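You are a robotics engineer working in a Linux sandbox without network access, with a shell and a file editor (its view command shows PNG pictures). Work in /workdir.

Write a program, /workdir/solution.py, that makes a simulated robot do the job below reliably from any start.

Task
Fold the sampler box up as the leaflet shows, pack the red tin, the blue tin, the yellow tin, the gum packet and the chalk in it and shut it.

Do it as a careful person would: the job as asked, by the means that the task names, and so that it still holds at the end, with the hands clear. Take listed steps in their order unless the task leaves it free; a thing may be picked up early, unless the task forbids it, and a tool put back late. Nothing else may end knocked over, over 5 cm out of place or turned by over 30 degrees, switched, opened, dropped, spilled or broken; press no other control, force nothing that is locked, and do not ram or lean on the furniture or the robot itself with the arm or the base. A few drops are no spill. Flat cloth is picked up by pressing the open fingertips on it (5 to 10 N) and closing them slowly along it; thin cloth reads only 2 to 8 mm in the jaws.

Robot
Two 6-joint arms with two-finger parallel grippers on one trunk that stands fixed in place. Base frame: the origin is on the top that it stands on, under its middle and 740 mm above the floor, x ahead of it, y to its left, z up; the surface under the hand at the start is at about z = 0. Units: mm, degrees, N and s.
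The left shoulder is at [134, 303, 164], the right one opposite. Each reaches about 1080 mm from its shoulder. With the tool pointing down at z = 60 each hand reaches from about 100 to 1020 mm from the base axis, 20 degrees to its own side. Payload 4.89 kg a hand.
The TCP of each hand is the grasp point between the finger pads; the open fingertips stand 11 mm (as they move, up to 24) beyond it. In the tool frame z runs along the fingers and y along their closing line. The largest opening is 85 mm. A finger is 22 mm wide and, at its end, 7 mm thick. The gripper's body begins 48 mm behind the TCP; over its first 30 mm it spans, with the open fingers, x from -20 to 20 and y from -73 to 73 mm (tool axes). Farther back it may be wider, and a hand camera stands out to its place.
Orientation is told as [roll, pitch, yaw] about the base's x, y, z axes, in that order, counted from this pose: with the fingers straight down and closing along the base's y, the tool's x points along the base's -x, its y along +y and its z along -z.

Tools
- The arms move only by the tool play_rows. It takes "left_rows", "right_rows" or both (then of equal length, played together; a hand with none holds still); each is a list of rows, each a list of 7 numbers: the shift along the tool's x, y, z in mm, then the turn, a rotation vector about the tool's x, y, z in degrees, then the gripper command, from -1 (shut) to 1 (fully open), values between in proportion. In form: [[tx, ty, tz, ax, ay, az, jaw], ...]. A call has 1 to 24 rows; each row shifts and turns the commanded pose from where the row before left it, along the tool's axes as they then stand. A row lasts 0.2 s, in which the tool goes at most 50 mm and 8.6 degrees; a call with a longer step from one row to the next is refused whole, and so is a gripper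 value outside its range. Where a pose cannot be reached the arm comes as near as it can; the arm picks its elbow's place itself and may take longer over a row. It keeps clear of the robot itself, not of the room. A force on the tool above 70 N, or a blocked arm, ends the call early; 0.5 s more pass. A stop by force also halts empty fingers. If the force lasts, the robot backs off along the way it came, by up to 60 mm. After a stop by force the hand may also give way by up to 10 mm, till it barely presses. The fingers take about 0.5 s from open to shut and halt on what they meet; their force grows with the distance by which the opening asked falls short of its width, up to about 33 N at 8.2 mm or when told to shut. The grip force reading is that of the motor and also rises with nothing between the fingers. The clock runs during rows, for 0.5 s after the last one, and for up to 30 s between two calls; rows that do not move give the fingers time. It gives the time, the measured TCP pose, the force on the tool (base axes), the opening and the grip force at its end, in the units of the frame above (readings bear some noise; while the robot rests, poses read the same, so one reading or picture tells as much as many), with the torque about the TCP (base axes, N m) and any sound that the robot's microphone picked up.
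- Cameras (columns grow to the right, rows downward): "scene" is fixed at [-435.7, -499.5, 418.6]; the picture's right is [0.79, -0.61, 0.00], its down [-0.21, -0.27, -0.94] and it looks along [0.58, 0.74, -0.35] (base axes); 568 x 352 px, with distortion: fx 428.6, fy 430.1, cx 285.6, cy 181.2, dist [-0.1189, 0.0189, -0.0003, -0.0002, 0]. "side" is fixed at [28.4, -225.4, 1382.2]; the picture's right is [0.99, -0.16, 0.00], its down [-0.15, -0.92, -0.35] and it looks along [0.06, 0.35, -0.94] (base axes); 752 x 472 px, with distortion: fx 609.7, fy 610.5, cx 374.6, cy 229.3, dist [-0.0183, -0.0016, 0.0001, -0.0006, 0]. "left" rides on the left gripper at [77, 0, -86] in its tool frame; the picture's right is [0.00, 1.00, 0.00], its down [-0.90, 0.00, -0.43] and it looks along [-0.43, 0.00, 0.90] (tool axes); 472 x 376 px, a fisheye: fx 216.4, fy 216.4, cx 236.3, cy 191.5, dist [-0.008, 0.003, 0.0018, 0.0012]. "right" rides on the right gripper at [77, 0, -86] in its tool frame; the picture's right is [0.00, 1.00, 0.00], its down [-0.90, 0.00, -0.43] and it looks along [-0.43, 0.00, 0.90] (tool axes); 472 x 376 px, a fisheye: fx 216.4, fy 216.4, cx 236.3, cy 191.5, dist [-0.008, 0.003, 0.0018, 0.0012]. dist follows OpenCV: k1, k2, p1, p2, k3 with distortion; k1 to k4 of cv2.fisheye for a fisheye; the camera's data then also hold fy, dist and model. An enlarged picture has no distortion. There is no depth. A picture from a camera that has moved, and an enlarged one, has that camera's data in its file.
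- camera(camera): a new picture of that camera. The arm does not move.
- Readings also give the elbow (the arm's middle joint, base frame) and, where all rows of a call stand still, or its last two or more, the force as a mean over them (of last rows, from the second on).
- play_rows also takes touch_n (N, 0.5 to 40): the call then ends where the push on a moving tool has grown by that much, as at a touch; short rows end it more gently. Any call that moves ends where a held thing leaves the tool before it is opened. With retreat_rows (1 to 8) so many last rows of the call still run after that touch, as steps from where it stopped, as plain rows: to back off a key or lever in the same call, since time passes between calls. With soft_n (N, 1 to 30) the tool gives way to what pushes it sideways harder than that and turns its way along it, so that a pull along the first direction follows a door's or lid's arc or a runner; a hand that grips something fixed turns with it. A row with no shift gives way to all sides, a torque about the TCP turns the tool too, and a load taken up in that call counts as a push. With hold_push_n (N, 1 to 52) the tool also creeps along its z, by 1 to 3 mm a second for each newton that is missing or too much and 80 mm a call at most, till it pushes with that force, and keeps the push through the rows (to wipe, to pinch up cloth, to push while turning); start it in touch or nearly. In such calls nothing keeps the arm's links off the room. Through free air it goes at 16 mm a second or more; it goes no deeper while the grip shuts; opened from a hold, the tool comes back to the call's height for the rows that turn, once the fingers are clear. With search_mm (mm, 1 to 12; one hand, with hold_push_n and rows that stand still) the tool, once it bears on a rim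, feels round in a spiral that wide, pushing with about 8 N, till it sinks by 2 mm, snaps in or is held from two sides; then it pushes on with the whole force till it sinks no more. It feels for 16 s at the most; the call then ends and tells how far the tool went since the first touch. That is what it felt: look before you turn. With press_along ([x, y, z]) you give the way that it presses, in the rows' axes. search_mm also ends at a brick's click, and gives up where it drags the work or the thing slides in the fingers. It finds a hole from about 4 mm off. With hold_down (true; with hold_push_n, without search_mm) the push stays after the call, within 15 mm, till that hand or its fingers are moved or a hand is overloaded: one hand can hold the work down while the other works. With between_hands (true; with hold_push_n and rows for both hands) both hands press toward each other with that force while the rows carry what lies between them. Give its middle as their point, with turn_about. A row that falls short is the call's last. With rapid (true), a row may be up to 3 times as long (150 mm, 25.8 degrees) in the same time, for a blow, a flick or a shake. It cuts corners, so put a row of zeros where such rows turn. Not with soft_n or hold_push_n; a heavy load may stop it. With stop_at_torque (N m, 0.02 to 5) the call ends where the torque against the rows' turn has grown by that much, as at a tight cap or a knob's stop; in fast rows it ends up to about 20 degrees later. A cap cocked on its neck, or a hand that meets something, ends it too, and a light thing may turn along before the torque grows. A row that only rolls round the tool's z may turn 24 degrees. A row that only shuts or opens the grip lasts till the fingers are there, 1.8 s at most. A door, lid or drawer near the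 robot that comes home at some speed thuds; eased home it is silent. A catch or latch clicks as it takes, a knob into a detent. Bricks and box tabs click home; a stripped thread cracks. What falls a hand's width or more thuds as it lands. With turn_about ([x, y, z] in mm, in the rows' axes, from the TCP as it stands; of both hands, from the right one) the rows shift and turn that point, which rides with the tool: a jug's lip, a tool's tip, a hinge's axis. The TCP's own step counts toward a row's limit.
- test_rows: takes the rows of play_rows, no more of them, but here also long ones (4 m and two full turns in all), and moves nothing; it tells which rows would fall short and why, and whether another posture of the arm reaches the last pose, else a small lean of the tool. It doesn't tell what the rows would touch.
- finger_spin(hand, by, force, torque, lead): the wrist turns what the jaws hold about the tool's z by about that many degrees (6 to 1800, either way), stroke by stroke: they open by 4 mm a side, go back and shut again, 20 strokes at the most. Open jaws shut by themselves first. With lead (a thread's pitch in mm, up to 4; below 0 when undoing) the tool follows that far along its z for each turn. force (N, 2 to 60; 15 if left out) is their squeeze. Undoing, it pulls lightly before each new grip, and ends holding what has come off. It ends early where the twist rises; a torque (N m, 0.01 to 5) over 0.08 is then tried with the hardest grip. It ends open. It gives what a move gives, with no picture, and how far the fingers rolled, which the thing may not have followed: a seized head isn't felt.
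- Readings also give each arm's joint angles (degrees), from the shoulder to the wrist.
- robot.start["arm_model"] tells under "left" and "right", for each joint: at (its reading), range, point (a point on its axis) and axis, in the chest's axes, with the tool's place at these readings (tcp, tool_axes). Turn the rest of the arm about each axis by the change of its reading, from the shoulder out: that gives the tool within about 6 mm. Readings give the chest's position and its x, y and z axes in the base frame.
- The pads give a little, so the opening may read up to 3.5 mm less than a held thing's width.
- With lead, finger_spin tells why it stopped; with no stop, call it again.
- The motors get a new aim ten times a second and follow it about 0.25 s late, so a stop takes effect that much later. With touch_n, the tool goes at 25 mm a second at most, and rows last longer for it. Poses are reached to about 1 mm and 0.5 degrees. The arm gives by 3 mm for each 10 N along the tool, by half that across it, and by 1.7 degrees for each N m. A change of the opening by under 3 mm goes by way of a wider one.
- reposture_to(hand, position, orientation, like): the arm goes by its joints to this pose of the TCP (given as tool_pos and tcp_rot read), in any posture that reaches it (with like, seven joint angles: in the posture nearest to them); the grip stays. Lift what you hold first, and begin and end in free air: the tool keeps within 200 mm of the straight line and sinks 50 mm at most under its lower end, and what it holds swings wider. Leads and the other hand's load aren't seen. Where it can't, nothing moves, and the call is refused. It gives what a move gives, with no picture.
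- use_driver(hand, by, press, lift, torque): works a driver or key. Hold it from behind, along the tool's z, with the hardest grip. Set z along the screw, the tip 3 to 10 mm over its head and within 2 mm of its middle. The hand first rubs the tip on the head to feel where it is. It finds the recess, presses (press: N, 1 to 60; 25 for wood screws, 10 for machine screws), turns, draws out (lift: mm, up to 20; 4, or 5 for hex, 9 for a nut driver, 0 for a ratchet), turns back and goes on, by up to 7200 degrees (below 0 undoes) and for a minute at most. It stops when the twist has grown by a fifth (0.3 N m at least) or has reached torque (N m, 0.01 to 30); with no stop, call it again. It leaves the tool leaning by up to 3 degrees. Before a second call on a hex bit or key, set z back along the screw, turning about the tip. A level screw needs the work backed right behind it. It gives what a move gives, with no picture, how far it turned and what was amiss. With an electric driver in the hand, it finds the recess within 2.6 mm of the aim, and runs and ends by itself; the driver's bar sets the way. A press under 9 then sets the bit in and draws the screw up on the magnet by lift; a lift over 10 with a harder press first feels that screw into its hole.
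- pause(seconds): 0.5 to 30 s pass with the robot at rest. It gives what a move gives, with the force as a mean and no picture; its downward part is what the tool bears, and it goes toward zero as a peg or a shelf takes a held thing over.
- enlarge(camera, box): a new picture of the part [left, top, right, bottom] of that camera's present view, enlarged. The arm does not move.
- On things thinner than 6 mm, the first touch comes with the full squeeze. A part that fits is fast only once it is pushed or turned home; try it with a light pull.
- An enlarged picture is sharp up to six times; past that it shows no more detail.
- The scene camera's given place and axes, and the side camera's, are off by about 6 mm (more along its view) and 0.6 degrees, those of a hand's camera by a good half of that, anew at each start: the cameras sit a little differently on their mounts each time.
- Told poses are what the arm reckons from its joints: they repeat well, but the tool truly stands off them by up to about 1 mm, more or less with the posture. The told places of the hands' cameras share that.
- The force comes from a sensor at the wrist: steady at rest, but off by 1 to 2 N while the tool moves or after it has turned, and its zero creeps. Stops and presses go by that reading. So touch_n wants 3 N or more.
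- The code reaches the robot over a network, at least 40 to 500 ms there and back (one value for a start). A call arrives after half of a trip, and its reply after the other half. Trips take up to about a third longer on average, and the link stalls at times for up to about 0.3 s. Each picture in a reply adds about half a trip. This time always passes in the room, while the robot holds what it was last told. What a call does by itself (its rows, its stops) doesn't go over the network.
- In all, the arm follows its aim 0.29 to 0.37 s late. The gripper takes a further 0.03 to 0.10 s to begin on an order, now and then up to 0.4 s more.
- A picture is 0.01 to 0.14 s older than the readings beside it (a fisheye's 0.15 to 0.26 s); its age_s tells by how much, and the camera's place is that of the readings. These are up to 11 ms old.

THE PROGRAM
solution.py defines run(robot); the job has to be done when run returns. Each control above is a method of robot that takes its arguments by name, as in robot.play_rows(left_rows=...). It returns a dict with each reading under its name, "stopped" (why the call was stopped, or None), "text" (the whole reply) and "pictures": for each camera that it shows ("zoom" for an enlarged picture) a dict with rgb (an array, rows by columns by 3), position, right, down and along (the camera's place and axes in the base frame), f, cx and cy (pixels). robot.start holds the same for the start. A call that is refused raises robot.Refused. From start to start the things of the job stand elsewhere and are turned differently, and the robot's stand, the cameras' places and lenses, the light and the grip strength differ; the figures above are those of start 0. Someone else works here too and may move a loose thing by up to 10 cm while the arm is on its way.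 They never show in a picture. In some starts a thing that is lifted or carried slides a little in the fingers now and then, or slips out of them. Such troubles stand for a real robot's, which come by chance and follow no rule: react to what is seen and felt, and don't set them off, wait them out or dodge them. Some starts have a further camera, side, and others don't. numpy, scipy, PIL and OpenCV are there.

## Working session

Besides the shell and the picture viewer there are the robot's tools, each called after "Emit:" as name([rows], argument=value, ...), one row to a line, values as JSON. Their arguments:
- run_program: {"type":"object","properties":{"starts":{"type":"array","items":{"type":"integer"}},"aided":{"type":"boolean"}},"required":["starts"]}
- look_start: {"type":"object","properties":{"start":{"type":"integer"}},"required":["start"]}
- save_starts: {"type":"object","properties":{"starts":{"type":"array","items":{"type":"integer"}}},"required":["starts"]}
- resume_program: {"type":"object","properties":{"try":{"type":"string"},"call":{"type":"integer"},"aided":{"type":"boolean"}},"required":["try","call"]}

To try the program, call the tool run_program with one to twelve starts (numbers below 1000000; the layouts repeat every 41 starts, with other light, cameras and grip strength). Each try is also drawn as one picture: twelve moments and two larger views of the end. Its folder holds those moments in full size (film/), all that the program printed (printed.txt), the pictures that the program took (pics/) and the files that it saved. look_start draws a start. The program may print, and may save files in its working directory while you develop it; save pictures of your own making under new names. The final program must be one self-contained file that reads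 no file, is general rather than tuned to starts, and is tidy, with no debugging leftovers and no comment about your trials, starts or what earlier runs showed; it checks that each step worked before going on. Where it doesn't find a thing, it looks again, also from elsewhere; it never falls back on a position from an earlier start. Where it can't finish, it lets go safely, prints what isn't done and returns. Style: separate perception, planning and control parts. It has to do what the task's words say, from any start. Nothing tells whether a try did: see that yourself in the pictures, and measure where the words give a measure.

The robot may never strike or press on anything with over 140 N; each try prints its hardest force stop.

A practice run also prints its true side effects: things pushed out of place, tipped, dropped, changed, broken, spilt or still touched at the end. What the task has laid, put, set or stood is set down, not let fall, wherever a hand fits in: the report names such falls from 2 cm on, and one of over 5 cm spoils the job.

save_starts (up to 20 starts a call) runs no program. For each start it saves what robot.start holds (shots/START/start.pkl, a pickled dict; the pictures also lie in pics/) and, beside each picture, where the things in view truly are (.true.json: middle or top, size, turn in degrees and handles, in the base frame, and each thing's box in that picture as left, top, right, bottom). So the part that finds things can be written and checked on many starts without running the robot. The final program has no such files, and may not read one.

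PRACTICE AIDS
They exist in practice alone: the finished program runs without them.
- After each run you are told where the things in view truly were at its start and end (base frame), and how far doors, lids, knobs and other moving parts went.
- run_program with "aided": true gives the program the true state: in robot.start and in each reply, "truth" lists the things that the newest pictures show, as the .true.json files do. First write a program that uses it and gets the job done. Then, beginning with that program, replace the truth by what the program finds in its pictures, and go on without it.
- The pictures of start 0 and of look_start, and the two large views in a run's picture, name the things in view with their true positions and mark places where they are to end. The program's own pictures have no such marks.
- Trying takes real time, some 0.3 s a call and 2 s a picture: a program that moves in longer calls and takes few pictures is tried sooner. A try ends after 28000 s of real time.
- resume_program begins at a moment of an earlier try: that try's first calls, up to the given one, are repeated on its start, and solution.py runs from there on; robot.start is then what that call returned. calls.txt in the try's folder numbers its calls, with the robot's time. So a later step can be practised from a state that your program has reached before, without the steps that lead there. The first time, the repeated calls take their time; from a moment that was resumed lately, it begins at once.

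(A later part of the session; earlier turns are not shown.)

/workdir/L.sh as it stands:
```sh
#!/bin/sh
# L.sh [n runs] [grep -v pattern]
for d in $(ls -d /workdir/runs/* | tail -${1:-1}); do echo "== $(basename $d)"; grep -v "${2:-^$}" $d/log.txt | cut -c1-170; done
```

Emit:
run_program(starts=[69,76,78,86,92,97,101,107,118,121])

```text
start 69: the program ran to its end; ended at 1448 s after 746 calls; force stops 0; side effects: none; picture: runs/062_start69/film.png
truly, at the start (base frame, mm): sampler box middle [52.0, 188.0, 2.0], turned -152.0 degrees; tin middle [295.0, 479.0, 18.0], turned -111.0 degrees; sampler box inside top [52.0, 186.0, 3.0], turned -152.0 degrees; tin middle [288.0, 409.0, 18.0], turned -96.0 degrees; tin middle [280.0, 340.0, 18.0], turned -81.0 degrees; gum packet middle [272.0, 263.0, 18.0], turned -96.0 degrees; chalk middle [264.0, 181.0, 18.0], turned -96.0 degrees; painting t-shirt middle [88.0, 674.0, 38.0], its own corners (two of the hem, then the upper outer ends) [[80.0, 754.0, 6.0], [91.0, 682.0, 5.0], [-10.0, 625.0, 5.0], [164.0, 729.0, 5.0]], the middle of its top edge [64.0, 586.0, 12.0], 20% lying open; leaflet middle [490.0, 211.0, 133.0], turned -92.0 degrees; basket middle [79.0, 678.0, 35.0], turned 180.0 degrees; sampler box left lid wing middle [234.0, 48.0, 2.0], turned to 0.0 degrees (shut 90.0, open 0.0); sampler box left back ear middle [194.0, 145.0, 2.0], turned to 0.0 degrees (shut 90.0, open 0.0); sampler box lid flap middle [194.0, -79.0, 2.0], turned to 0.0 degrees (shut 90.0, open 0.0); sampler box lid middle [149.0, 6.0, 2.0], turned to 0.0 degrees (shut 90.0, open 0.0); tube socket middle [359.0, -230.0, 21.0], turned -90.0 degrees; yoke middle [284.0, -222.0, 16.0], turned -90.0 degrees
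truly, at the end (base frame, mm): sampler box middle [103.0, 209.0, 2.0], turned 172.0 degrees; tin middle [51.0, 183.0, 12.0], turned -58.0 degrees; sampler box inside top [103.0, 208.0, 3.0], turned 172.0 degrees; tin middle [96.0, 174.0, 12.0], turned -14.0 degrees; tin middle [142.0, 168.0, 12.0], turned 1.0 degrees; gum packet middle [71.0, 238.0, 12.0], turned -9.0 degrees; chalk middle [142.0, 227.0, 12.0], turned -8.0 degrees; sampler box lid middle [102.0, 205.0, 46.0], turned to 91.9 degrees (shut 90.0, open 0.0); sampler box left lid wing middle [180.0, 196.0, 28.0], turned to 87.7 degrees (shut 90.0, open 0.0); sampler box left side middle [184.0, 197.0, 26.0], turned to 89.4 degrees (shut 90.0, open 0.0); sampler box left back ear middle [146.0, 124.0, 26.0], turned to 90.0 degrees (shut 90.0, open 0.0); sampler box wall top middle [115.0, 287.0, 50.0], turned to 90.8 degrees (shut 90.0, open 0.0); sampler box back wall middle [91.0, 129.0, 26.0], turned to 90.5 degrees (shut 90.0, open 0.0); sampler box left front ear middle [167.0, 279.0, 26.0], turned to 89.6 degrees (shut 90.0, open 0.0); sampler box lid flap middle [113.0, 277.0, 24.0], turned to 97.7 degrees (shut 90.0, open 0.0); sampler box inner wall middle [114.0, 283.0, 26.0], turned to 88.3 degrees (shut 90.0, open 0.0)
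truly, parts that move: sampler box left lid wing turns from 90 (shut) to 0 (open) degrees: 0 at the start, 0 to 96.9 on the way, 87.7 at the end; sampler box left back ear turns from 90 (shut) to 0 (open) degrees: 0 at the start, -9.2 to 145 on the way, 90 at the end; sampler box lid flap turns from 90 (shut) to 0 (open) degrees: 0 at the start, 0 to 166 on the way, 97.7 at the end; sampler box lid turns from 90 (shut) to 0 (open) degrees: 0 at the start, -1.3 to 91.9 on the way, 91.9 at the end; sampler box back wall turns from 90 (shut) to 0 (open) degrees: -0 at the start, -1.2 to 90.5 on the way, 90.5 at the end; sampler box left side turns from 90 (shut) to 0 (open) degrees: 0 at the start, -0.1 to 139 on the way, 89.4 at the end; sampler box right back ear turns from 90 (shut) to 0 (open) degrees: 0 at the start, -16.3 to 143.2 on the way, 86.9 at the end; sampler box left front ear turns from 90 (shut) to 0 (open) degrees: -0 at the start, -9.2 to 145.5 on the way, 89.6 at the end

start 76: the program ran to its end; ended at 1443 s after 745 calls; force stops 0; side effects: none; picture: runs/062_start76/film.png
truly, at the start (base frame, mm): sampler box middle [64.0, 254.0, 2.0], turned 166.0 degrees; tin middle [276.0, -27.0, 18.0], turned 77.0 degrees; tin middle [273.0, 43.0, 18.0], turned 92.0 degrees; tin middle [270.0, 113.0, 18.0], turned 107.0 degrees; gum packet middle [267.0, 190.0, 18.0], turned 92.0 degrees; chalk middle [264.0, 273.0, 18.0], turned 92.0 degrees; leaflet middle [487.0, 270.0, 133.0], turned -78.0 degrees; order board middle [270.0, 123.0, 7.0], turned 92.0 degrees; tube socket middle [359.0, -230.0, 21.0], turned -90.0 degrees; yoke middle [284.0, -222.0, 16.0], turned -90.0 degrees; sampler box left back ear middle [142.0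, 126.0, 2.0], turned to 0.0 degrees (shut 90.0, open 0.0); empty paint tube middle [189.0, -198.0, 45.0], turned -90.0 degrees; sampler box left front ear middle [193.0, 333.0, 2.0], turned to -0.0 degrees (shut 90.0, open 0.0); sampler box left side middle [167.0, 229.0, 2.0], turned to 0.0 degrees (shut 90.0, open 0.0); sampler box left lid wing middle [107.0, 28.0, 2.0], turned to 0.0 degrees (shut 90.0, open 0.0)
truly, at the end (base frame, mm): sampler box middle [104.0, 209.0, 2.0], turned 172.0 degrees; tin middle [146.0, 170.0, 12.0], turned 159.0 degrees; sampler box inside top [104.0, 207.0, 3.0], turned 172.0 degrees; tin middle [100.0, 174.0, 12.0], turned 174.0 degrees; tin middle [51.0, 181.0, 12.0], turned -171.0 degrees; gum packet middle [141.0, 228.0, 12.0], turned 172.0 degrees; chalk middle [73.0, 237.0, 12.0], turned 173.0 degrees; sampler box lid middle [103.0, 204.0, 47.0], turned to 91.6 degrees (shut 90.0, open 0.0); sampler box left lid wing middle [180.0, 195.0, 28.0], turned to 87.7 degrees (shut 90.0, open 0.0); sampler box left side middle [185.0, 197.0, 26.0], turned to 89.4 degrees (shut 90.0, open 0.0); sampler box left back ear middle [147.0, 123.0, 26.0], turned to 90.0 degrees (shut 90.0, open 0.0); sampler box wall top middle [115.0, 286.0, 50.0], turned to 90.9 degrees (shut 90.0, open 0.0); sampler box back wall middle [92.0, 128.0, 26.0], turned to 90.5 degrees (shut 90.0, open 0.0); sampler box left front ear middle [167.0, 279.0, 26.0], turned to 89.6 degrees (shut 90.0, open 0.0); sampler box lid flap middle [114.0, 276.0, 25.0], turned to 98.8 degrees (shut 90.0, open 0.0); sampler box inner wall middle [115.0, 283.0, 26.0], turned to 88.3 degrees (shut 90.0, open 0.0)
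truly, parts that move: sampler box left back ear turns from 90 (shut) to 0 (open) degrees: 0 at the start, -14.6 to 144.5 on the way, 90 at the end; sampler box left front ear turns from 90 (shut) to 0 (open) degrees: -0 at the start, -14.6 to 147.7 on the way, 89.6 at the end; sampler box left side turns from 90 (shut) to 0 (open) degrees: 0 at the start, 0 to 141.6 on the way, 89.4 at the end; sampler box left lid wing turns from 90 (shut) to 0 (open) degrees: 0 at the start, 0 to 97.6 on the way, 87.7 at the end; sampler box right side turns from 90 (shut) to 0 (open) degrees: 0 at the start, 0 to 141.8 on the way, 89.5 at the end; sampler box right lid wing turns from 90 (shut) to 0 (open) degrees: 0 at the start, 0 to 96.8 on the way, 87.3 at the end; sampler box back wall turns from 90 (shut) to 0 (open) degrees: -0 at the start, -0.9 to 90.5 on the way, 90.5 at the end; sampler box right front ear turns from 90 (shut) to 0 (open) degrees: -0 at the start, -15.7 to 144.8 on the way, 89.6 at the end

start 78: the program ran to its end; ended at 1495 s after 768 calls; force stops 0; side effects: none; picture: runs/062_start78/film.png
truly, at the start (base frame, mm): sampler box middle [19.0, 185.0, 2.0], turned -174.0 degrees; tin middle [280.0, 235.0, 18.0], turned -115.0 degrees; sampler box inside top [19.0, 183.0, 3.0], turned -174.0 degrees; tin middle [268.0, 166.0, 18.0], turned -100.0 degrees; tin middle [256.0, 98.0, 18.0], turned -85.0 degrees; gum packet middle [243.0, 22.0, 18.0], turned -100.0 degrees; chalk middle [229.0, -60.0, 18.0], turned -100.0 degrees; leaflet middle [489.0, 269.0, 133.0], turned -101.0 degrees; order board middle [255.0, 88.0, 7.0], turned -100.0 degrees; tube socket middle [309.0, -230.0, 21.0], turned -90.0 degrees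; painting t-shirt middle [38.0, 674.0, 38.0], its own corners (two of the hem, then the upper outer ends) [[30.0, 754.0, 6.0], [41.0, 682.0, 5.0], [-60.0, 625.0, 5.0], [114.0, 729.0, 5.0]], the middle of its top edge [14.0, 586.0, 12.0], 20% lying open
truly, at the end (base frame, mm): sampler box middle [104.0, 209.0, 2.0], turned 171.0 degrees; tin middle [48.0, 182.0, 12.0], turned -34.0 degrees; sampler box inside top [104.0, 207.0, 3.0], turned 171.0 degrees; tin middle [98.0, 175.0, 12.0], turned -19.0 degrees; tin middle [146.0, 167.0, 12.0], turned -4.0 degrees; gum packet middle [73.0, 237.0, 12.0], turned -9.0 degrees; chalk middle [141.0, 227.0, 12.0], turned -10.0 degrees; sampler box lid middle [103.0, 204.0, 47.0], turned to 91.7 degrees (shut 90.0, open 0.0); sampler box left lid wing middle [181.0, 194.0, 28.0], turned to 87.7 degrees (shut 90.0, open 0.0); sampler box left side middle [185.0, 196.0, 26.0], turned to 89.4 degrees (shut 90.0, open 0.0); sampler box left back ear middle [146.0, 123.0, 26.0], turned to 90.0 degrees (shut 90.0, open 0.0); sampler box wall top middle [117.0, 286.0, 50.0], turned to 89.6 degrees (shut 90.0, open 0.0); sampler box back wall middle [91.0, 128.0, 26.0], turned to 90.5 degrees (shut 90.0, open 0.0); sampler box left front ear middle [168.0, 278.0, 26.0], turned to 89.6 degrees (shut 90.0, open 0.0); sampler box lid flap middle [115.0, 276.0, 24.0], turned to 97.7 degrees (shut 90.0, open 0.0); sampler box inner wall middle [116.0, 282.0, 26.0], turned to 89.6 degrees (shut 90.0, open 0.0)
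truly, parts that move: sampler box right side turns from 90 (shut) to 0 (open) degrees: 0 at the start, 0 to 139.8 on the way, 89.4 at the end; sampler box right back ear turns from 90 (shut) to 0 (open) degrees: 0 at the start, -10.9 to 144.1 on the way, 86.9 at the end; sampler box back wall turns from 90 (shut) to 0 (open) degrees: -0 at the start, -0.5 to 90.5 on the way, 90.5 at the end; sampler box right front ear turns from 90 (shut) to 0 (open) degrees: -0 at the start, -10.9 to 145.5 on the way, 89.6 at the end; sampler box front wall turns from 90 (shut) to 0 (open) degrees: -0 at the start, -0 to 90.5 on the way, 89.4 at the end; sampler box wall top turns from 90 (shut) to 0 (open) degrees: -0 at the start, -0 to 96.9 on the way, 89.6 at the end; sampler box left side turns from 90 (shut) to 0 (open) degrees: 0 at the start, 0 to 141.1 on the way, 89.4 at the end; sampler box right lid wing turns from 90 (shut) to 0 (open) degrees: 0 at the start, 0 to 96.4 on the way, 87.2 at the end

start 86: the program ran to its end; ended at 27 s after 12 calls; force stops 0; side effects: none; picture: runs/062_start86/film.png
truly, at the start (base frame, mm): sampler box middle [83.0, 246.0, 2.0], turned 176.0 degrees; tin middle [265.0, 261.0, 18.0], turned -100.0 degrees; sampler box inside top [83.0, 245.0, 3.0], turned 176.0 degrees; tin middle [271.0, 191.0, 18.0], turned -85.0 degrees; tin middle [277.0, 122.0, 18.0], turned -70.0 degrees; gum packet middle [283.0, 45.0, 18.0], turned -85.0 degrees; chalk middle [289.0, -38.0, 18.0], turned -85.0 degrees; leaflet middle [537.0, 202.0, 133.0], turned -80.0 degrees; sampler box left front ear middle [195.0, 347.0, 2.0], turned to -0.0 degrees (shut 90.0, open 0.0); order board middle [277.0, 112.0, 7.0],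 turned -85.0 degrees; sampler box inner wall middle [93.0, 406.0, 2.0], turned to 0.0 degrees (shut 90.0, open 0.0); sampler box left side middle [189.0, 240.0, 2.0], turned to 0.0 degrees (shut 90.0, open 0.0); sampler box wall top middle [91.0, 379.0, 2.0], turned to -0.0 degrees (shut 90.0, open 0.0); sampler box front wall middle [90.0, 352.0, 2.0], turned to -0.0 degrees (shut 90.0, open 0.0); sampler box left back ear middle [182.0, 135.0, 2.0], turned to 0.0 degrees (shut 90.0, open 0.0); sampler box left lid wing middle [165.0, 31.0, 2.0], turned to 0.0 degrees (shut 90.0, open 0.0)
truly, at the end (base frame, mm): sampler box middle [83.0, 246.0, 2.0], turned 176.0 degrees; tin middle [265.0, 261.0, 18.0], turned -100.0 degrees; sampler box inside top [83.0, 245.0, 3.0], turned 176.0 degrees; tin middle [271.0, 191.0, 18.0], turned -85.0 degrees; tin middle [277.0, 122.0, 18.0], turned -70.0 degrees; gum packet middle [283.0, 45.0, 18.0], turned -85.0 degrees; chalk middle [289.0, -38.0, 18.0], turned -85.0 degrees; sampler box left back ear middle [182.0, 135.0, 2.0], turned to 0.0 degrees (shut 90.0, open 0.0); sampler box left side middle [189.0, 240.0, 2.0], turned to 0.0 degrees (shut 90.0, open 0.0); order board middle [277.0, 112.0, 7.0], turned -85.0 degrees; sampler box back wall middle [77.0, 141.0, 2.0], turned to -0.0 degrees (shut 90.0, open 0.0); sampler box right side middle [-22.0, 253.0, 2.0], turned to 0.0 degrees (shut 90.0, open 0.0); sampler box right back ear middle [-29.0, 148.0, 2.0], turned to 0.0 degrees (shut 90.0, open 0.0); sampler box left lid wing middle [165.0, 31.0, 2.0], turned to 0.0 degrees (shut 90.0, open 0.0); sampler box lid middle [70.0, 40.0, 2.0], turned to 0.0 degrees (shut 90.0, open 0.0); sampler box right front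 ear middle [-16.0, 360.0, 2.0], turned to -0.0 degrees (shut 90.0, open 0.0)
truly, parts that move: sampler box left front ear turns from 90 (shut) to 0 (open) degrees: -0 at the start, -0 to -0 on the way, -0 at the end; sampler box inner wall turns from 90 (shut) to 0 (open) degrees: 0 at the start, 0 to 0 on the way, 0 at the end; sampler box left side turns from 90 (shut) to 0 (open) degrees: 0 at the start, 0 to 0 on the way, 0 at the end; sampler box wall top turns from 90 (shut) to 0 (open) degrees: -0 at the start, -0 to -0 on the way, -0 at the end; sampler box front wall turns from 90 (shut) to 0 (open) degrees: -0 at the start, -0 to -0 on the way, -0 at the end; sampler box left back ear turns from 90 (shut) to 0 (open) degrees: 0 at the start, 0 to 0 on the way, 0 at the end; sampler box left lid wing turns from 90 (shut) to 0 (open) degrees: 0 at the start, 0 to 0 on the way, 0 at the end; sampler box right side turns from 90 (shut) to 0 (open) degrees: 0 at the start, 0 to 0 on the way, 0 at the end

start 92: the program ran to its end; ended at 1348 s after 773 calls; force stops 0; side effects: none; picture: runs/062_start92/film.png
truly, at the start (base frame, mm): sampler box middle [88.0, 253.0, 2.0], turned 175.0 degrees; tin middle [304.0, 388.0, 18.0], turned -115.0 degrees; sampler box inside top [88.0, 251.0, 3.0], turned 175.0 degrees; tin middle [292.0, 319.0, 18.0], turned -100.0 degrees; tin middle [280.0, 250.0, 18.0], turned -85.0 degrees; gum packet middle [267.0, 174.0, 18.0], turned -100.0 degrees; chalk middle [252.0, 92.0, 18.0], turned -100.0 degrees; leaflet middle [548.0, 242.0, 133.0], turned -82.0 degrees; tube socket middle [359.0, -230.0, 21.0], turned -90.0 degrees; yoke middle [284.0, -222.0, 16.0], turned -90.0 degrees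; order board middle [278.0, 240.0, 7.0], turned -100.0 degrees; sampler box left lid wing middle [164.0, 36.0, 2.0], turned to 0.0 degrees (shut 90.0, open 0.0); sampler box left back ear middle [184.0, 138.0, 2.0], turned to 0.0 degrees (shut 90.0, open 0.0); empty paint tube middle [189.0, -198.0, 45.0], turned -90.0 degrees
truly, at the end (base frame, mm): sampler box middle [106.0, 210.0, 2.0], turned 171.0 degrees; tin middle [52.0, 182.0, 12.0], turned -34.0 degrees; sampler box inside top [106.0, 208.0, 3.0], turned 171.0 degrees; tin middle [98.0, 176.0, 12.0], turned -18.0 degrees; tin middle [144.0, 170.0, 12.0], turned -2.0 degrees; gum packet middle [74.0, 239.0, 12.0], turned -8.0 degrees; chalk middle [143.0, 228.0, 12.0], turned -8.0 degrees; sampler box lid middle [105.0, 205.0, 46.0], turned to 91.8 degrees (shut 90.0, open 0.0); sampler box left lid wing middle [182.0, 196.0, 28.0], turned to 87.7 degrees (shut 90.0, open 0.0); sampler box left side middle [187.0, 198.0, 26.0], turned to 89.4 degrees (shut 90.0, open 0.0); sampler box left back ear middle [148.0, 124.0, 26.0], turned to 90.0 degrees (shut 90.0, open 0.0); sampler box wall top middle [118.0, 287.0, 50.0], turned to 91.0 degrees (shut 90.0, open 0.0); sampler box back wall middle [94.0, 129.0, 26.0], turned to 90.5 degrees (shut 90.0, open 0.0); sampler box lid flap middle [116.0, 277.0, 24.0], turned to 98.3 degrees (shut 90.0, open 0.0); sampler box inner wall middle [117.0, 284.0, 26.0], turned to 88.2 degrees (shut 90.0, open 0.0); sampler box front wall middle [118.0, 291.0, 26.0], turned to 89.4 degrees (shut 90.0, open 0.0)
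truly, parts that move: sampler box left lid wing turns from 90 (shut) to 0 (open) degrees: 0 at the start, 0 to 97.4 on the way, 87.7 at the end; sampler box left back ear turns from 90 (shut) to 0 (open) degrees: 0 at the start, -13 to 145.8 on the way, 90 at the end; sampler box right back ear turns from 90 (shut) to 0 (open) degrees: 0 at the start, -14.7 to 144.3 on the way, 87 at the end; sampler box right lid wing turns from 90 (shut) to 0 (open) degrees: 0 at the start, 0 to 98.4 on the way, 87.3 at the end; sampler box back wall turns from 90 (shut) to 0 (open) degrees: -0 at the start, -1.2 to 90.5 on the way, 90.5 at the end; sampler box lid turns from 90 (shut) to 0 (open) degrees: 0 at the start, -1.2 to 91.8 on the way, 91.8 at the end; sampler box right side turns from 90 (shut) to 0 (open) degrees: 0 at the start, 0 to 141.6 on the way, 89.4 at the end; sampler box lid flap turns from 90 (shut) to 0 (open) degrees: 0 at the start, 0 to 167.5 on the way, 98.3 at the end

start 97: the program ran to its end; ended at 1534 s after 737 calls; force stops 0; side effects: none; picture: runs/062_start97/film.png
truly, at the start (base frame, mm): sampler box middle [82.0, 212.0, 2.0], turned 172.0 degrees; tin middle [271.0, 402.0, 18.0], turned -106.0 degrees; sampler box inside top [82.0, 210.0, 3.0], turned 172.0 degrees; tin middle [269.0, 332.0, 18.0], turned -91.0 degrees; tin middle [267.0, 262.0, 18.0], turned -76.0 degrees; gum packet middle [265.0, 185.0, 18.0], turned -91.0 degrees; chalk middle [263.0, 102.0, 18.0], turned -91.0 degrees; leaflet middle [535.0, 218.0, 133.0], turned -102.0 degrees; painting t-shirt middle [88.0, 674.0, 38.0], its own corners (two of the hem, then the upper outer ends) [[80.0, 754.0, 6.0], [91.0, 682.0, 5.0], [-10.0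, 625.0, 5.0], [164.0, 729.0, 5.0]], the middle of its top edge [64.0, 586.0, 12.0], 20% lying open; basket middle [79.0, 678.0, 35.0], turned 180.0 degrees; order board middle [267.0, 252.0, 7.0], turned -91.0 degrees; sampler box left back ear middle [172.0, 94.0, 2.0], turned to 0.0 degrees (shut 90.0, open 0.0); tube socket middle [359.0, -230.0, 21.0], turned -90.0 degrees; sampler box left side middle [187.0, 198.0, 2.0], turned to 0.0 degrees (shut 90.0, open 0.0); sampler box left lid wing middle [148.0, -8.0, 2.0], turned to 0.0 degrees (shut 90.0, open 0.0); yoke middle [284.0, -222.0, 16.0], turned -90.0 degrees
truly, at the end (base frame, mm): sampler box middle [105.0, 209.0, 2.0], turned 172.0 degrees; tin middle [49.0, 183.0, 12.0], turned -24.0 degrees; sampler box inside top [105.0, 208.0, 3.0], turned 172.0 degrees; tin middle [97.0, 176.0, 12.0], turned -10.0 degrees; tin middle [145.0, 170.0, 12.0], turned 6.0 degrees; gum packet middle [71.0, 239.0, 12.0], turned -8.0 degrees; chalk middle [144.0, 228.0, 12.0], turned -8.0 degrees; sampler box lid middle [105.0, 205.0, 46.0], turned to 92.2 degrees (shut 90.0, open 0.0); sampler box left lid wing middle [182.0, 196.0, 27.0], turned to 87.8 degrees (shut 90.0, open 0.0); sampler box left side middle [186.0, 198.0, 26.0], turned to 89.5 degrees (shut 90.0, open 0.0); sampler box left back ear middle [148.0, 124.0, 26.0], turned to 90.0 degrees (shut 90.0, open 0.0); sampler box wall top middle [116.0, 287.0, 49.0], turned to 91.4 degrees (shut 90.0, open 0.0); sampler box back wall middle [94.0, 129.0, 26.0], turned to 90.5 degrees (shut 90.0, open 0.0); sampler box left front ear middle [168.0, 280.0, 26.0], turned to 89.6 degrees (shut 90.0, open 0.0); sampler box lid flap middle [115.0, 276.0, 23.0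], turned to 98.8 degrees (shut 90.0, open 0.0); sampler box inner wall middle [116.0, 283.0, 26.0], turned to 87.8 degrees (shut 90.0, open 0.0)
truly, parts that move: sampler box left back ear turns from 90 (shut) to 0 (open) degrees: 0 at the start, -13 to 145.8 on the way, 90 at the end; sampler box left side turns from 90 (shut) to 0 (open) degrees: 0 at the start, 0 to 140.8 on the way, 89.5 at the end; sampler box left lid wing turns from 90 (shut) to 0 (open) degrees: 0 at the start, 0 to 98.2 on the way, 87.8 at the end; sampler box back wall turns from 90 (shut) to 0 (open) degrees: -0 at the start, -1.2 to 90.5 on the way, 90.5 at the end; sampler box lid turns from 90 (shut) to 0 (open) degrees: 0 at the start, -1.3 to 92.2 on the way, 92.2 at the end; sampler box right back ear turns from 90 (shut) to 0 (open) degrees: 0 at the start, -17.5 to 144.2 on the way, 86.8 at the end; sampler box right side turns from 90 (shut) to 0 (open) degrees: 0 at the start, 0 to 142.4 on the way, 89.5 at the end; sampler box right lid wing turns from 90 (shut) to 0 (open) degrees: 0 at the start, 0 to 98 on the way, 87.3 at the end

start 101: the program ran to its end; ended at 1368 s after 794 calls; force stops 0; side effects: none; picture: runs/062_start101/film.png
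truly, at the start (base frame, mm): sampler box middle [55.0, 267.0, 2.0], turned -179.0 degrees; tin middle [302.0, 372.0, 18.0], turned -115.0 degrees; sampler box inside top [55.0, 265.0, 3.0], turned -179.0 degrees; tin middle [290.0, 303.0, 18.0], turned -100.0 degrees; tin middle [278.0, 234.0, 18.0], turned -85.0 degrees; gum packet middle [266.0, 158.0, 18.0], turned -100.0 degrees; chalk middle [252.0, 76.0, 18.0], turned -100.0 degrees; leaflet middle [473.0, 233.0, 133.0], turned -88.0 degrees; tube socket middle [359.0, -230.0, 21.0], turned -90.0 degrees; painting t-shirt middle [88.0, 674.0, 38.0], its own corners (two of the hem, then the upper outer ends) [[80.0, 754.0, 6.0], [91.0, 682.0, 5.0], [-10.0, 625.0, 5.0], [164.0, 729.0, 5.0]], the middle of its top edge [64.0, 586.0, 12.0], 20% lying open; yoke middle [284.0, -222.0, 16.0], turned -90.0 degrees; order board middle [277.0, 224.0, 7.0], turned -100.0 degrees; basket middle [79.0, 678.0, 35.0], turned 180.0 degrees; sampler box left lid wing middle [153.0, 58.0, 2.0], turned to 0.0 degrees (shut 90.0, open 0.0); empty paint tube middle [189.0, -198.0, 45.0], turned -90.0 degrees; sampler box left back ear middle [162.0, 163.0, 2.0], turned to 0.0 degrees (shut 90.0, open 0.0)
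truly, at the end (base frame, mm): sampler box middle [107.0, 211.0, 2.0], turned 173.0 degrees; tin middle [53.0, 184.0, 12.0], turned -32.0 degrees; sampler box inside top [107.0, 209.0, 3.0], turned 173.0 degrees; tin middle [98.0, 178.0, 12.0], turned -17.0 degrees; tin middle [148.0, 172.0, 12.0], turned -1.0 degrees; gum packet middle [75.0, 241.0, 12.0], turned -7.0 degrees; chalk middle [143.0, 232.0, 12.0], turned -7.0 degrees; sampler box lid middle [107.0, 206.0, 46.0], turned to 91.9 degrees (shut 90.0, open 0.0); sampler box left lid wing middle [184.0, 198.0, 28.0], turned to 87.7 degrees (shut 90.0, open 0.0); sampler box left side middle [188.0, 200.0, 26.0], turned to 89.4 degrees (shut 90.0, open 0.0); sampler box left back ear middle [151.0, 126.0, 26.0], turned to 90.0 degrees (shut 90.0, open 0.0); sampler box wall top middle [118.0, 288.0, 50.0], turned to 90.9 degrees (shut 90.0, open 0.0); sampler box back wall middle [97.0, 130.0, 26.0], turned to 90.5 degrees (shut 90.0, open 0.0); sampler box lid flap middle [116.0, 279.0, 24.0], turned to 95.9 degrees (shut 90.0, open 0.0); sampler box inner wall middle [117.0, 285.0, 26.0], turned to 88.3 degrees (shut 90.0, open 0.0); sampler box front wall middle [118.0, 292.0, 26.0], turned to 89.4 degrees (shut 90.0, open 0.0)
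truly, parts that move: sampler box left lid wing turns from 90 (shut) to 0 (open) degrees: 0 at the start, 0 to 96.4 on the way, 87.7 at the end; sampler box left back ear turns from 90 (shut) to 0 (open) degrees: 0 at the start, -12.3 to 145 on the way, 90 at the end; sampler box back wall turns from 90 (shut) to 0 (open) degrees: -0 at the start, -1.8 to 90.5 on the way, 90.5 at the end; sampler box lid turns from 90 (shut) to 0 (open) degrees: 0 at the start, -1.1 to 91.9 on the way, 91.9 at the end; sampler box left side turns from 90 (shut) to 0 (open) degrees: 0 at the start, -0.1 to 140.4 on the way, 89.4 at the end; sampler box lid flap turns from 90 (shut) to 0 (open) degrees: 0 at the start, -0.3 to 163.6 on the way, 95.9 at the end; sampler box right lid wing turns from 90 (shut) to 0 (open) degrees: 0 at the start, 0 to 96.5 on the way, 87.5 at the end; sampler box right side turns from 90 (shut) to 0 (open) degrees: 0 at the start, 0 to 142.3 on the way, 89.5 at the end

start 107: the program ran to its end; ended at 1410 s after 773 calls; force stops 0; side effects: none; picture: runs/062_start107/film.png
truly, at the start (base frame, mm): sampler box middle [84.0, 238.0, 2.0], turned 178.0 degrees; tin middle [292.0, 391.0, 18.0], turned -110.0 degrees; sampler box inside top [84.0, 237.0, 3.0], turned 178.0 degrees; tin middle [286.0, 322.0, 18.0], turned -95.0 degrees; tin middle [279.0, 252.0, 18.0], turned -80.0 degrees; gum packet middle [273.0, 175.0, 18.0], turned -95.0 degrees; chalk middle [265.0, 93.0, 18.0], turned -95.0 degrees; leaflet middle [504.0, 264.0, 133.0], turned -93.0 degrees; order board middle [279.0, 242.0, 7.0], turned -95.0 degrees; sampler box left back ear middle [186.0, 130.0, 2.0], turned to 0.0 degrees (shut 90.0,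 open 0.0); tube socket middle [359.0, -230.0, 21.0], turned -90.0 degrees; sampler box left lid wing middle [173.0, 26.0, 2.0], turned to 0.0 degrees (shut 90.0, open 0.0); sampler box left side middle [190.0, 235.0, 2.0], turned to 0.0 degrees (shut 90.0, open 0.0); yoke middle [284.0, -222.0, 16.0], turned -90.0 degrees; empty paint tube middle [189.0, -198.0, 45.0], turned -90.0 degrees
truly, at the end (base frame, mm): sampler box middle [106.0, 209.0, 2.0], turned 171.0 degrees; tin middle [50.0, 181.0, 12.0], turned -29.0 degrees; sampler box inside top [106.0, 207.0, 3.0], turned 171.0 degrees; tin middle [98.0, 172.0, 12.0], turned -14.0 degrees; tin middle [147.0, 168.0, 12.0], turned 1.0 degrees; gum packet middle [75.0, 236.0, 12.0], turned -9.0 degrees; chalk middle [143.0, 226.0, 12.0], turned -8.0 degrees; sampler box lid middle [105.0, 204.0, 46.0], turned to 91.8 degrees (shut 90.0, open 0.0); sampler box left lid wing middle [182.0, 195.0, 28.0], turned to 87.7 degrees (shut 90.0, open 0.0); sampler box left side middle [187.0, 196.0, 26.0], turned to 89.4 degrees (shut 90.0, open 0.0); sampler box left back ear middle [148.0, 123.0, 26.0], turned to 90.0 degrees (shut 90.0, open 0.0); sampler box wall top middle [118.0, 286.0, 50.0], turned to 91.1 degrees (shut 90.0, open 0.0); sampler box back wall middle [93.0, 128.0, 26.0], turned to 90.5 degrees (shut 90.0, open 0.0); sampler box left front ear middle [170.0, 278.0, 26.0], turned to 89.6 degrees (shut 90.0, open 0.0); sampler box lid flap middle [116.0, 277.0, 24.0], turned to 96.8 degrees (shut 90.0, open 0.0); sampler box inner wall middle [117.0, 283.0, 26.0], turned to 88.1 degrees (shut 90.0, open 0.0)
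truly, parts that move: sampler box left back ear turns from 90 (shut) to 0 (open) degrees: 0 at the start, -14 to 144.1 on the way, 90 at the end; sampler box left lid wing turns from 90 (shut) to 0 (open) degrees: 0 at the start, 0 to 94.7 on the way, 87.7 at the end; sampler box left side turns from 90 (shut) to 0 (open) degrees: 0 at the start, 0 to 141.2 on the way, 89.4 at the end; sampler box right back ear turns from 90 (shut) to 0 (open) degrees: 0 at the start, -14.2 to 144.3 on the way, 86.9 at the end; sampler box back wall turns from 90 (shut) to 0 (open) degrees: -0 at the start, -0.8 to 90.5 on the way, 90.5 at the end; sampler box right lid wing turns from 90 (shut) to 0 (open) degrees: 0 at the start, 0 to 95.3 on the way, 87.3 at the end; sampler box lid turns from 90 (shut) to 0 (open) degrees: 0 at the start, -1.5 to 91.8 on the way, 91.8 at the end; sampler box right side turns from 90 (shut) to 0 (open) degrees: 0 at the start, 0 to 141.4 on the way, 89.5 at the end

start 118: the program ran to its end; ended at 1439 s after 771 calls; force stops 0; side effects: none; picture: runs/062_start118/film.png
truly, at the start (base frame, mm): sampler box middle [53.0, 226.0, 2.0], turned -161.0 degrees; tin middle [279.0, 191.0, 18.0], turned 68.0 degrees; sampler box inside top [54.0, 224.0, 3.0], turned -161.0 degrees; tin middle [287.0, 261.0, 18.0], turned 83.0 degrees; tin middle [295.0, 330.0, 18.0], turned 98.0 degrees; gum packet middle [304.0, 407.0, 18.0], turned 83.0 degrees; chalk middle [314.0, 489.0, 18.0], turned 83.0 degrees; leaflet middle [524.0, 234.0, 133.0], turned -85.0 degrees; painting t-shirt middle [88.0, 674.0, 38.0], its own corners (two of the hem, then the upper outer ends) [[80.0, 754.0, 6.0], [91.0, 682.0, 5.0], [-10.0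, 625.0, 5.0], [164.0, 729.0, 5.0]], the middle of its top edge [64.0, 586.0, 12.0], 20% lying open; basket middle [79.0, 678.0, 35.0], turned 180.0 degrees; sampler box left lid wing middle [213.0, 60.0, 2.0], turned to 0.0 degrees (shut 90.0, open 0.0); sampler box left back ear middle [188.0, 162.0, 2.0], turned to 0.0 degrees (shut 90.0, open 0.0); tube socket middle [359.0, -230.0, 21.0], turned -90.0 degrees; order board middle [297.0, 340.0, 7.0], turned 83.0 degrees; yoke middle [284.0, -222.0, 16.0], turned -90.0 degrees; sampler box lid flap middle [154.0, -59.0, 2.0], turned to 0.0 degrees (shut 90.0, open 0.0)
truly, at the end (base frame, mm): sampler box middle [106.0, 208.0, 2.0], turned 172.0 degrees; tin middle [147.0, 167.0, 12.0], turned 150.0 degrees; sampler box inside top [106.0, 206.0, 3.0], turned 172.0 degrees; tin middle [98.0, 174.0, 12.0], turned 165.0 degrees; tin middle [51.0, 182.0, 12.0], turned -180.0 degrees; gum packet middle [144.0, 228.0, 12.0], turned 172.0 degrees; sampler box lid middle [105.0, 203.0, 47.0], turned to 91.4 degrees (shut 90.0, open 0.0); sampler box left lid wing middle [182.0, 194.0, 28.0], turned to 87.7 degrees (shut 90.0, open 0.0); sampler box left side middle [187.0, 196.0, 26.0], turned to 89.4 degrees (shut 90.0, open 0.0); sampler box left back ear middle [149.0, 122.0, 26.0], turned to 90.0 degrees (shut 90.0, open 0.0); sampler box wall top middle [117.0, 285.0, 50.0], turned to 91.0 degrees (shut 90.0, open 0.0); sampler box back wall middle [94.0, 127.0, 26.0], turned to 90.5 degrees (shut 90.0, open 0.0); sampler box left front ear middle [169.0, 278.0, 26.0], turned to 89.6 degrees (shut 90.0, open 0.0); sampler box lid flap middle [116.0, 276.0, 25.0], turned to 97.3 degrees (shut 90.0, open 0.0); sampler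 box inner wall middle [117.0, 282.0, 26.0], turned to 88.1 degrees (shut 90.0, open 0.0); sampler box front wall middle [118.0, 289.0, 26.0], turned to 89.4 degrees (shut 90.0, open 0.0)
truly, parts that move: sampler box left lid wing turns from 90 (shut) to 0 (open) degrees: 0 at the start, 0 to 96.3 on the way, 87.7 at the end; sampler box left back ear turns from 90 (shut) to 0 (open) degrees: 0 at the start, -10.6 to 143.1 on the way, 90 at the end; sampler box lid flap turns from 90 (shut) to 0 (open) degrees: 0 at the start, 0 to 165.7 on the way, 97.3 at the end; sampler box back wall turns from 90 (shut) to 0 (open) degrees: -0 at the start, -1.2 to 90.5 on the way, 90.5 at the end; sampler box left side turns from 90 (shut) to 0 (open) degrees: 0 at the start, -0.1 to 139.6 on the way, 89.4 at the end; sampler box lid turns from 90 (shut) to 0 (open) degrees: 0 at the start, -1.5 to 91.4 on the way, 91.4 at the end; sampler box right back ear turns from 90 (shut) to 0 (open) degrees: 0 at the start, -16.7 to 145 on the way, 86.9 at the end; sampler box right lid wing turns from 90 (shut) to 0 (open) degrees: 0 at the start, 0 to 97.3 on the way, 87.3 at the end

start 121: the program ran to its end; ended at 1361 s after 747 calls; force stops 0; side effects: none; picture: runs/062_start121/film.png
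truly, at the start (base frame, mm): sampler box middle [51.0, 222.0, 2.0], turned 164.0 degrees; tin middle [285.0, 474.0, 18.0], turned -95.0 degrees; sampler box inside top [51.0, 220.0, 3.0], turned 164.0 degrees; tin middle [297.0, 405.0, 18.0], turned -80.0 degrees; tin middle [309.0, 335.0, 18.0], turned -65.0 degrees; gum packet middle [321.0, 260.0, 18.0], turned -80.0 degrees; chalk middle [335.0, 178.0, 18.0], turned -80.0 degrees; leaflet middle [516.0, 190.0, 133.0], turned -88.0 degrees; painting t-shirt middle [88.0, 674.0, 38.0], its own corners (two of the hem, then the upper outer ends) [[80.0, 754.0, 6.0], [91.0, 682.0, 5.0], [-10.0, 625.0, 5.0], [164.0, 729.0, 5.0]], the middle of its top edge [64.0, 586.0, 12.0], 20% lying open; basket middle [79.0, 678.0, 35.0], turned 180.0 degrees; tube socket middle [359.0, -230.0, 21.0], turned -90.0 degrees; yoke middle [284.0, -222.0, 16.0], turned -90.0 degrees; empty paint tube middle [189.0, -198.0, 45.0], turned -90.0 degrees; order board middle [310.0, 326.0, 7.0], turned -80.0 degrees; sampler box left back ear middle [124.0, 92.0, 2.0], turned to 0.0 degrees (shut 90.0, open 0.0)
truly, at the end (base frame, mm): sampler box middle [106.0, 209.0, 2.0], turned 172.0 degrees; sampler box inside top [106.0, 208.0, 3.0], turned 172.0 degrees; tin middle [100.0, 177.0, 12.0], turned 1.0 degrees; tin middle [148.0, 170.0, 12.0], turned 17.0 degrees; gum packet middle [72.0, 239.0, 12.0], turned -8.0 degrees; chalk middle [144.0, 229.0, 12.0], turned -7.0 degrees; sampler box lid middle [105.0, 205.0, 46.0], turned to 92.0 degrees (shut 90.0, open 0.0); sampler box left lid wing middle [183.0, 196.0, 28.0], turned to 87.7 degrees (shut 90.0, open 0.0); sampler box left side middle [187.0, 198.0, 26.0], turned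 to 89.4 degrees (shut 90.0, open 0.0); sampler box left back ear middle [149.0, 124.0, 26.0], turned to 90.0 degrees (shut 90.0, open 0.0); sampler box wall top middle [117.0, 287.0, 50.0], turned to 91.0 degrees (shut 90.0, open 0.0); sampler box back wall middle [95.0, 129.0, 26.0], turned to 90.5 degrees (shut 90.0, open 0.0); sampler box left front ear middle [169.0, 280.0, 26.0], turned to 89.6 degrees (shut 90.0, open 0.0); sampler box lid flap middle [116.0, 277.0, 24.0], turned to 96.8 degrees (shut 90.0, open 0.0); sampler box inner wall middle [117.0, 283.0, 26.0], turned to 88.2 degrees (shut 90.0, open 0.0); sampler box front wall middle [118.0, 290.0, 26.0], turned to 89.4 degrees (shut 90.0, open 0.0)
truly, parts that move: sampler box left back ear turns from 90 (shut) to 0 (open) degrees: 0 at the start, -14.7 to 145.1 on the way, 90 at the end; sampler box left side turns from 90 (shut) to 0 (open) degrees: -0 at the start, -0 to 141.6 on the way, 89.4 at the end; sampler box left front ear turns from 90 (shut) to 0 (open) degrees: -0 at the start, -14.8 to 146.3 on the way, 89.6 at the end; sampler box back wall turns from 90 (shut) to 0 (open) degrees: -0 at the start, -1.2 to 90.5 on the way, 90.5 at the end; sampler box left lid wing turns from 90 (shut) to 0 (open) degrees: 0 at the start, 0 to 96.9 on the way, 87.7 at the end; sampler box front wall turns from 90 (shut) to 0 (open) degrees: -0 at the start, -0 to 90.6 on the way, 89.4 at the end; sampler box wall top turns from 90 (shut) to 0 (open) degrees: -0 at the start, -0 to 97.7 on the way, 91 at the end; sampler box right side turns from 90 (shut) to 0 (open) degrees: 0 at the start, 0 to 142.4 on the way, 89.4 at the end
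```

```bash
cd /workdir && cp solution.py v062.py; ./L.sh 10 ' S \[\|STEP\|room\|BLANK\|click\|END\|folded\|SHORT\| q \|bide [12]' | cut -c1-120
```

```text
== 062_start101
739   !! stopped in row 18 (right hand): the force on the tool changed by as mu None [ 0.4 -1.5  2.5]
739 PRINT Trying again: a move was stopped: stopped in row 18 (right hand): the force on the tool changed by as much as 
754   !! stopped in row 7 (right hand): the force on the tool changed by as muc None [0.4 0.2 2.3]
754 PRINT Trying again: a move was stopped: stopped in row 7 (right hand): the force on the tool changed by as much as w
769   !! stopped in row 7 (right hand): the force on the tool changed by as muc None [-0.1  0.2 -0.6]
769 PRINT Trying again: a move was stopped: stopped in row 7 (right hand): the force on the tool changed by as much as w
794 dz 1.3 -0.1 1.2 -0.2 0.0 0.8
== 062_start107
377    ease 13.9
773 dz 0.8 0.4 0.7 -0.0 0.5 -0.0
== 062_start118
661 PRINT Trying again: the chalk has been moved
771 dz 0.7 -0.2 1.2 -0.3 0.2 0.1
== 062_start121
747 dz 1.1 0.1 1.1 -0.3 -0.3 -0.0
== 062_start69
351    ease 17.1
746 dz 0.4 -0.2 1.0 -0.3 0.8 -0.3
== 062_start76
355    ease 16.3
745 dz 1.1 -0.1 1.0 0.3 0.2 -0.7
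== 062_start78
768 dz 1.2 0.9 1.2 0.2 0.7 -0.1
== 062_start86
10 PRINT Gave up: there is no free way for the hands. Not done: find the blank; find the things; fold up the sides and t
12 dz
== 062_start92
379    ease 17.6
773 dz 1.1 0.5 1.5 0.7 -0.2 -0.0
== 062_start97
737 dz 1.4 0.3 1.3 0.4 0.3 -0.1
```

```bash
cd /workdir; ls; wc -l src/*
```

```text
L.sh
blank.png
body.py
clean.py
d1.txt
d2.txt
dry.py
dry.sh
ed.py
ev.py
ev2.py
ev3.py
ev4.py
exp.py
exp_drop.py
exp_front.py
exp_str.py
hk.py
kin.py
lib.py
m.png
m2.png
mk.sh
mont.py
opts.py
parts.py
pics
pl.py
runs
s1.py
s2.py
shots
solution.py
src
start0
summ.py
summ2.py
t.py
th.py
v040.py
v050.py
v052.py
v053.py
v055.py
v061.py
v062.py
vis.py
vk.py
  113 src/a_geom.py
   71 src/b_1model.py
  267 src/b_2see.py
  153 src/b_3things.py
  270 src/c_plan.py
  269 src/c_strokes.py
  169 src/d_ctrl.py
  153 src/dbg.py
  478 src/e_job.py
    6 src/main.py
 1949 total
```

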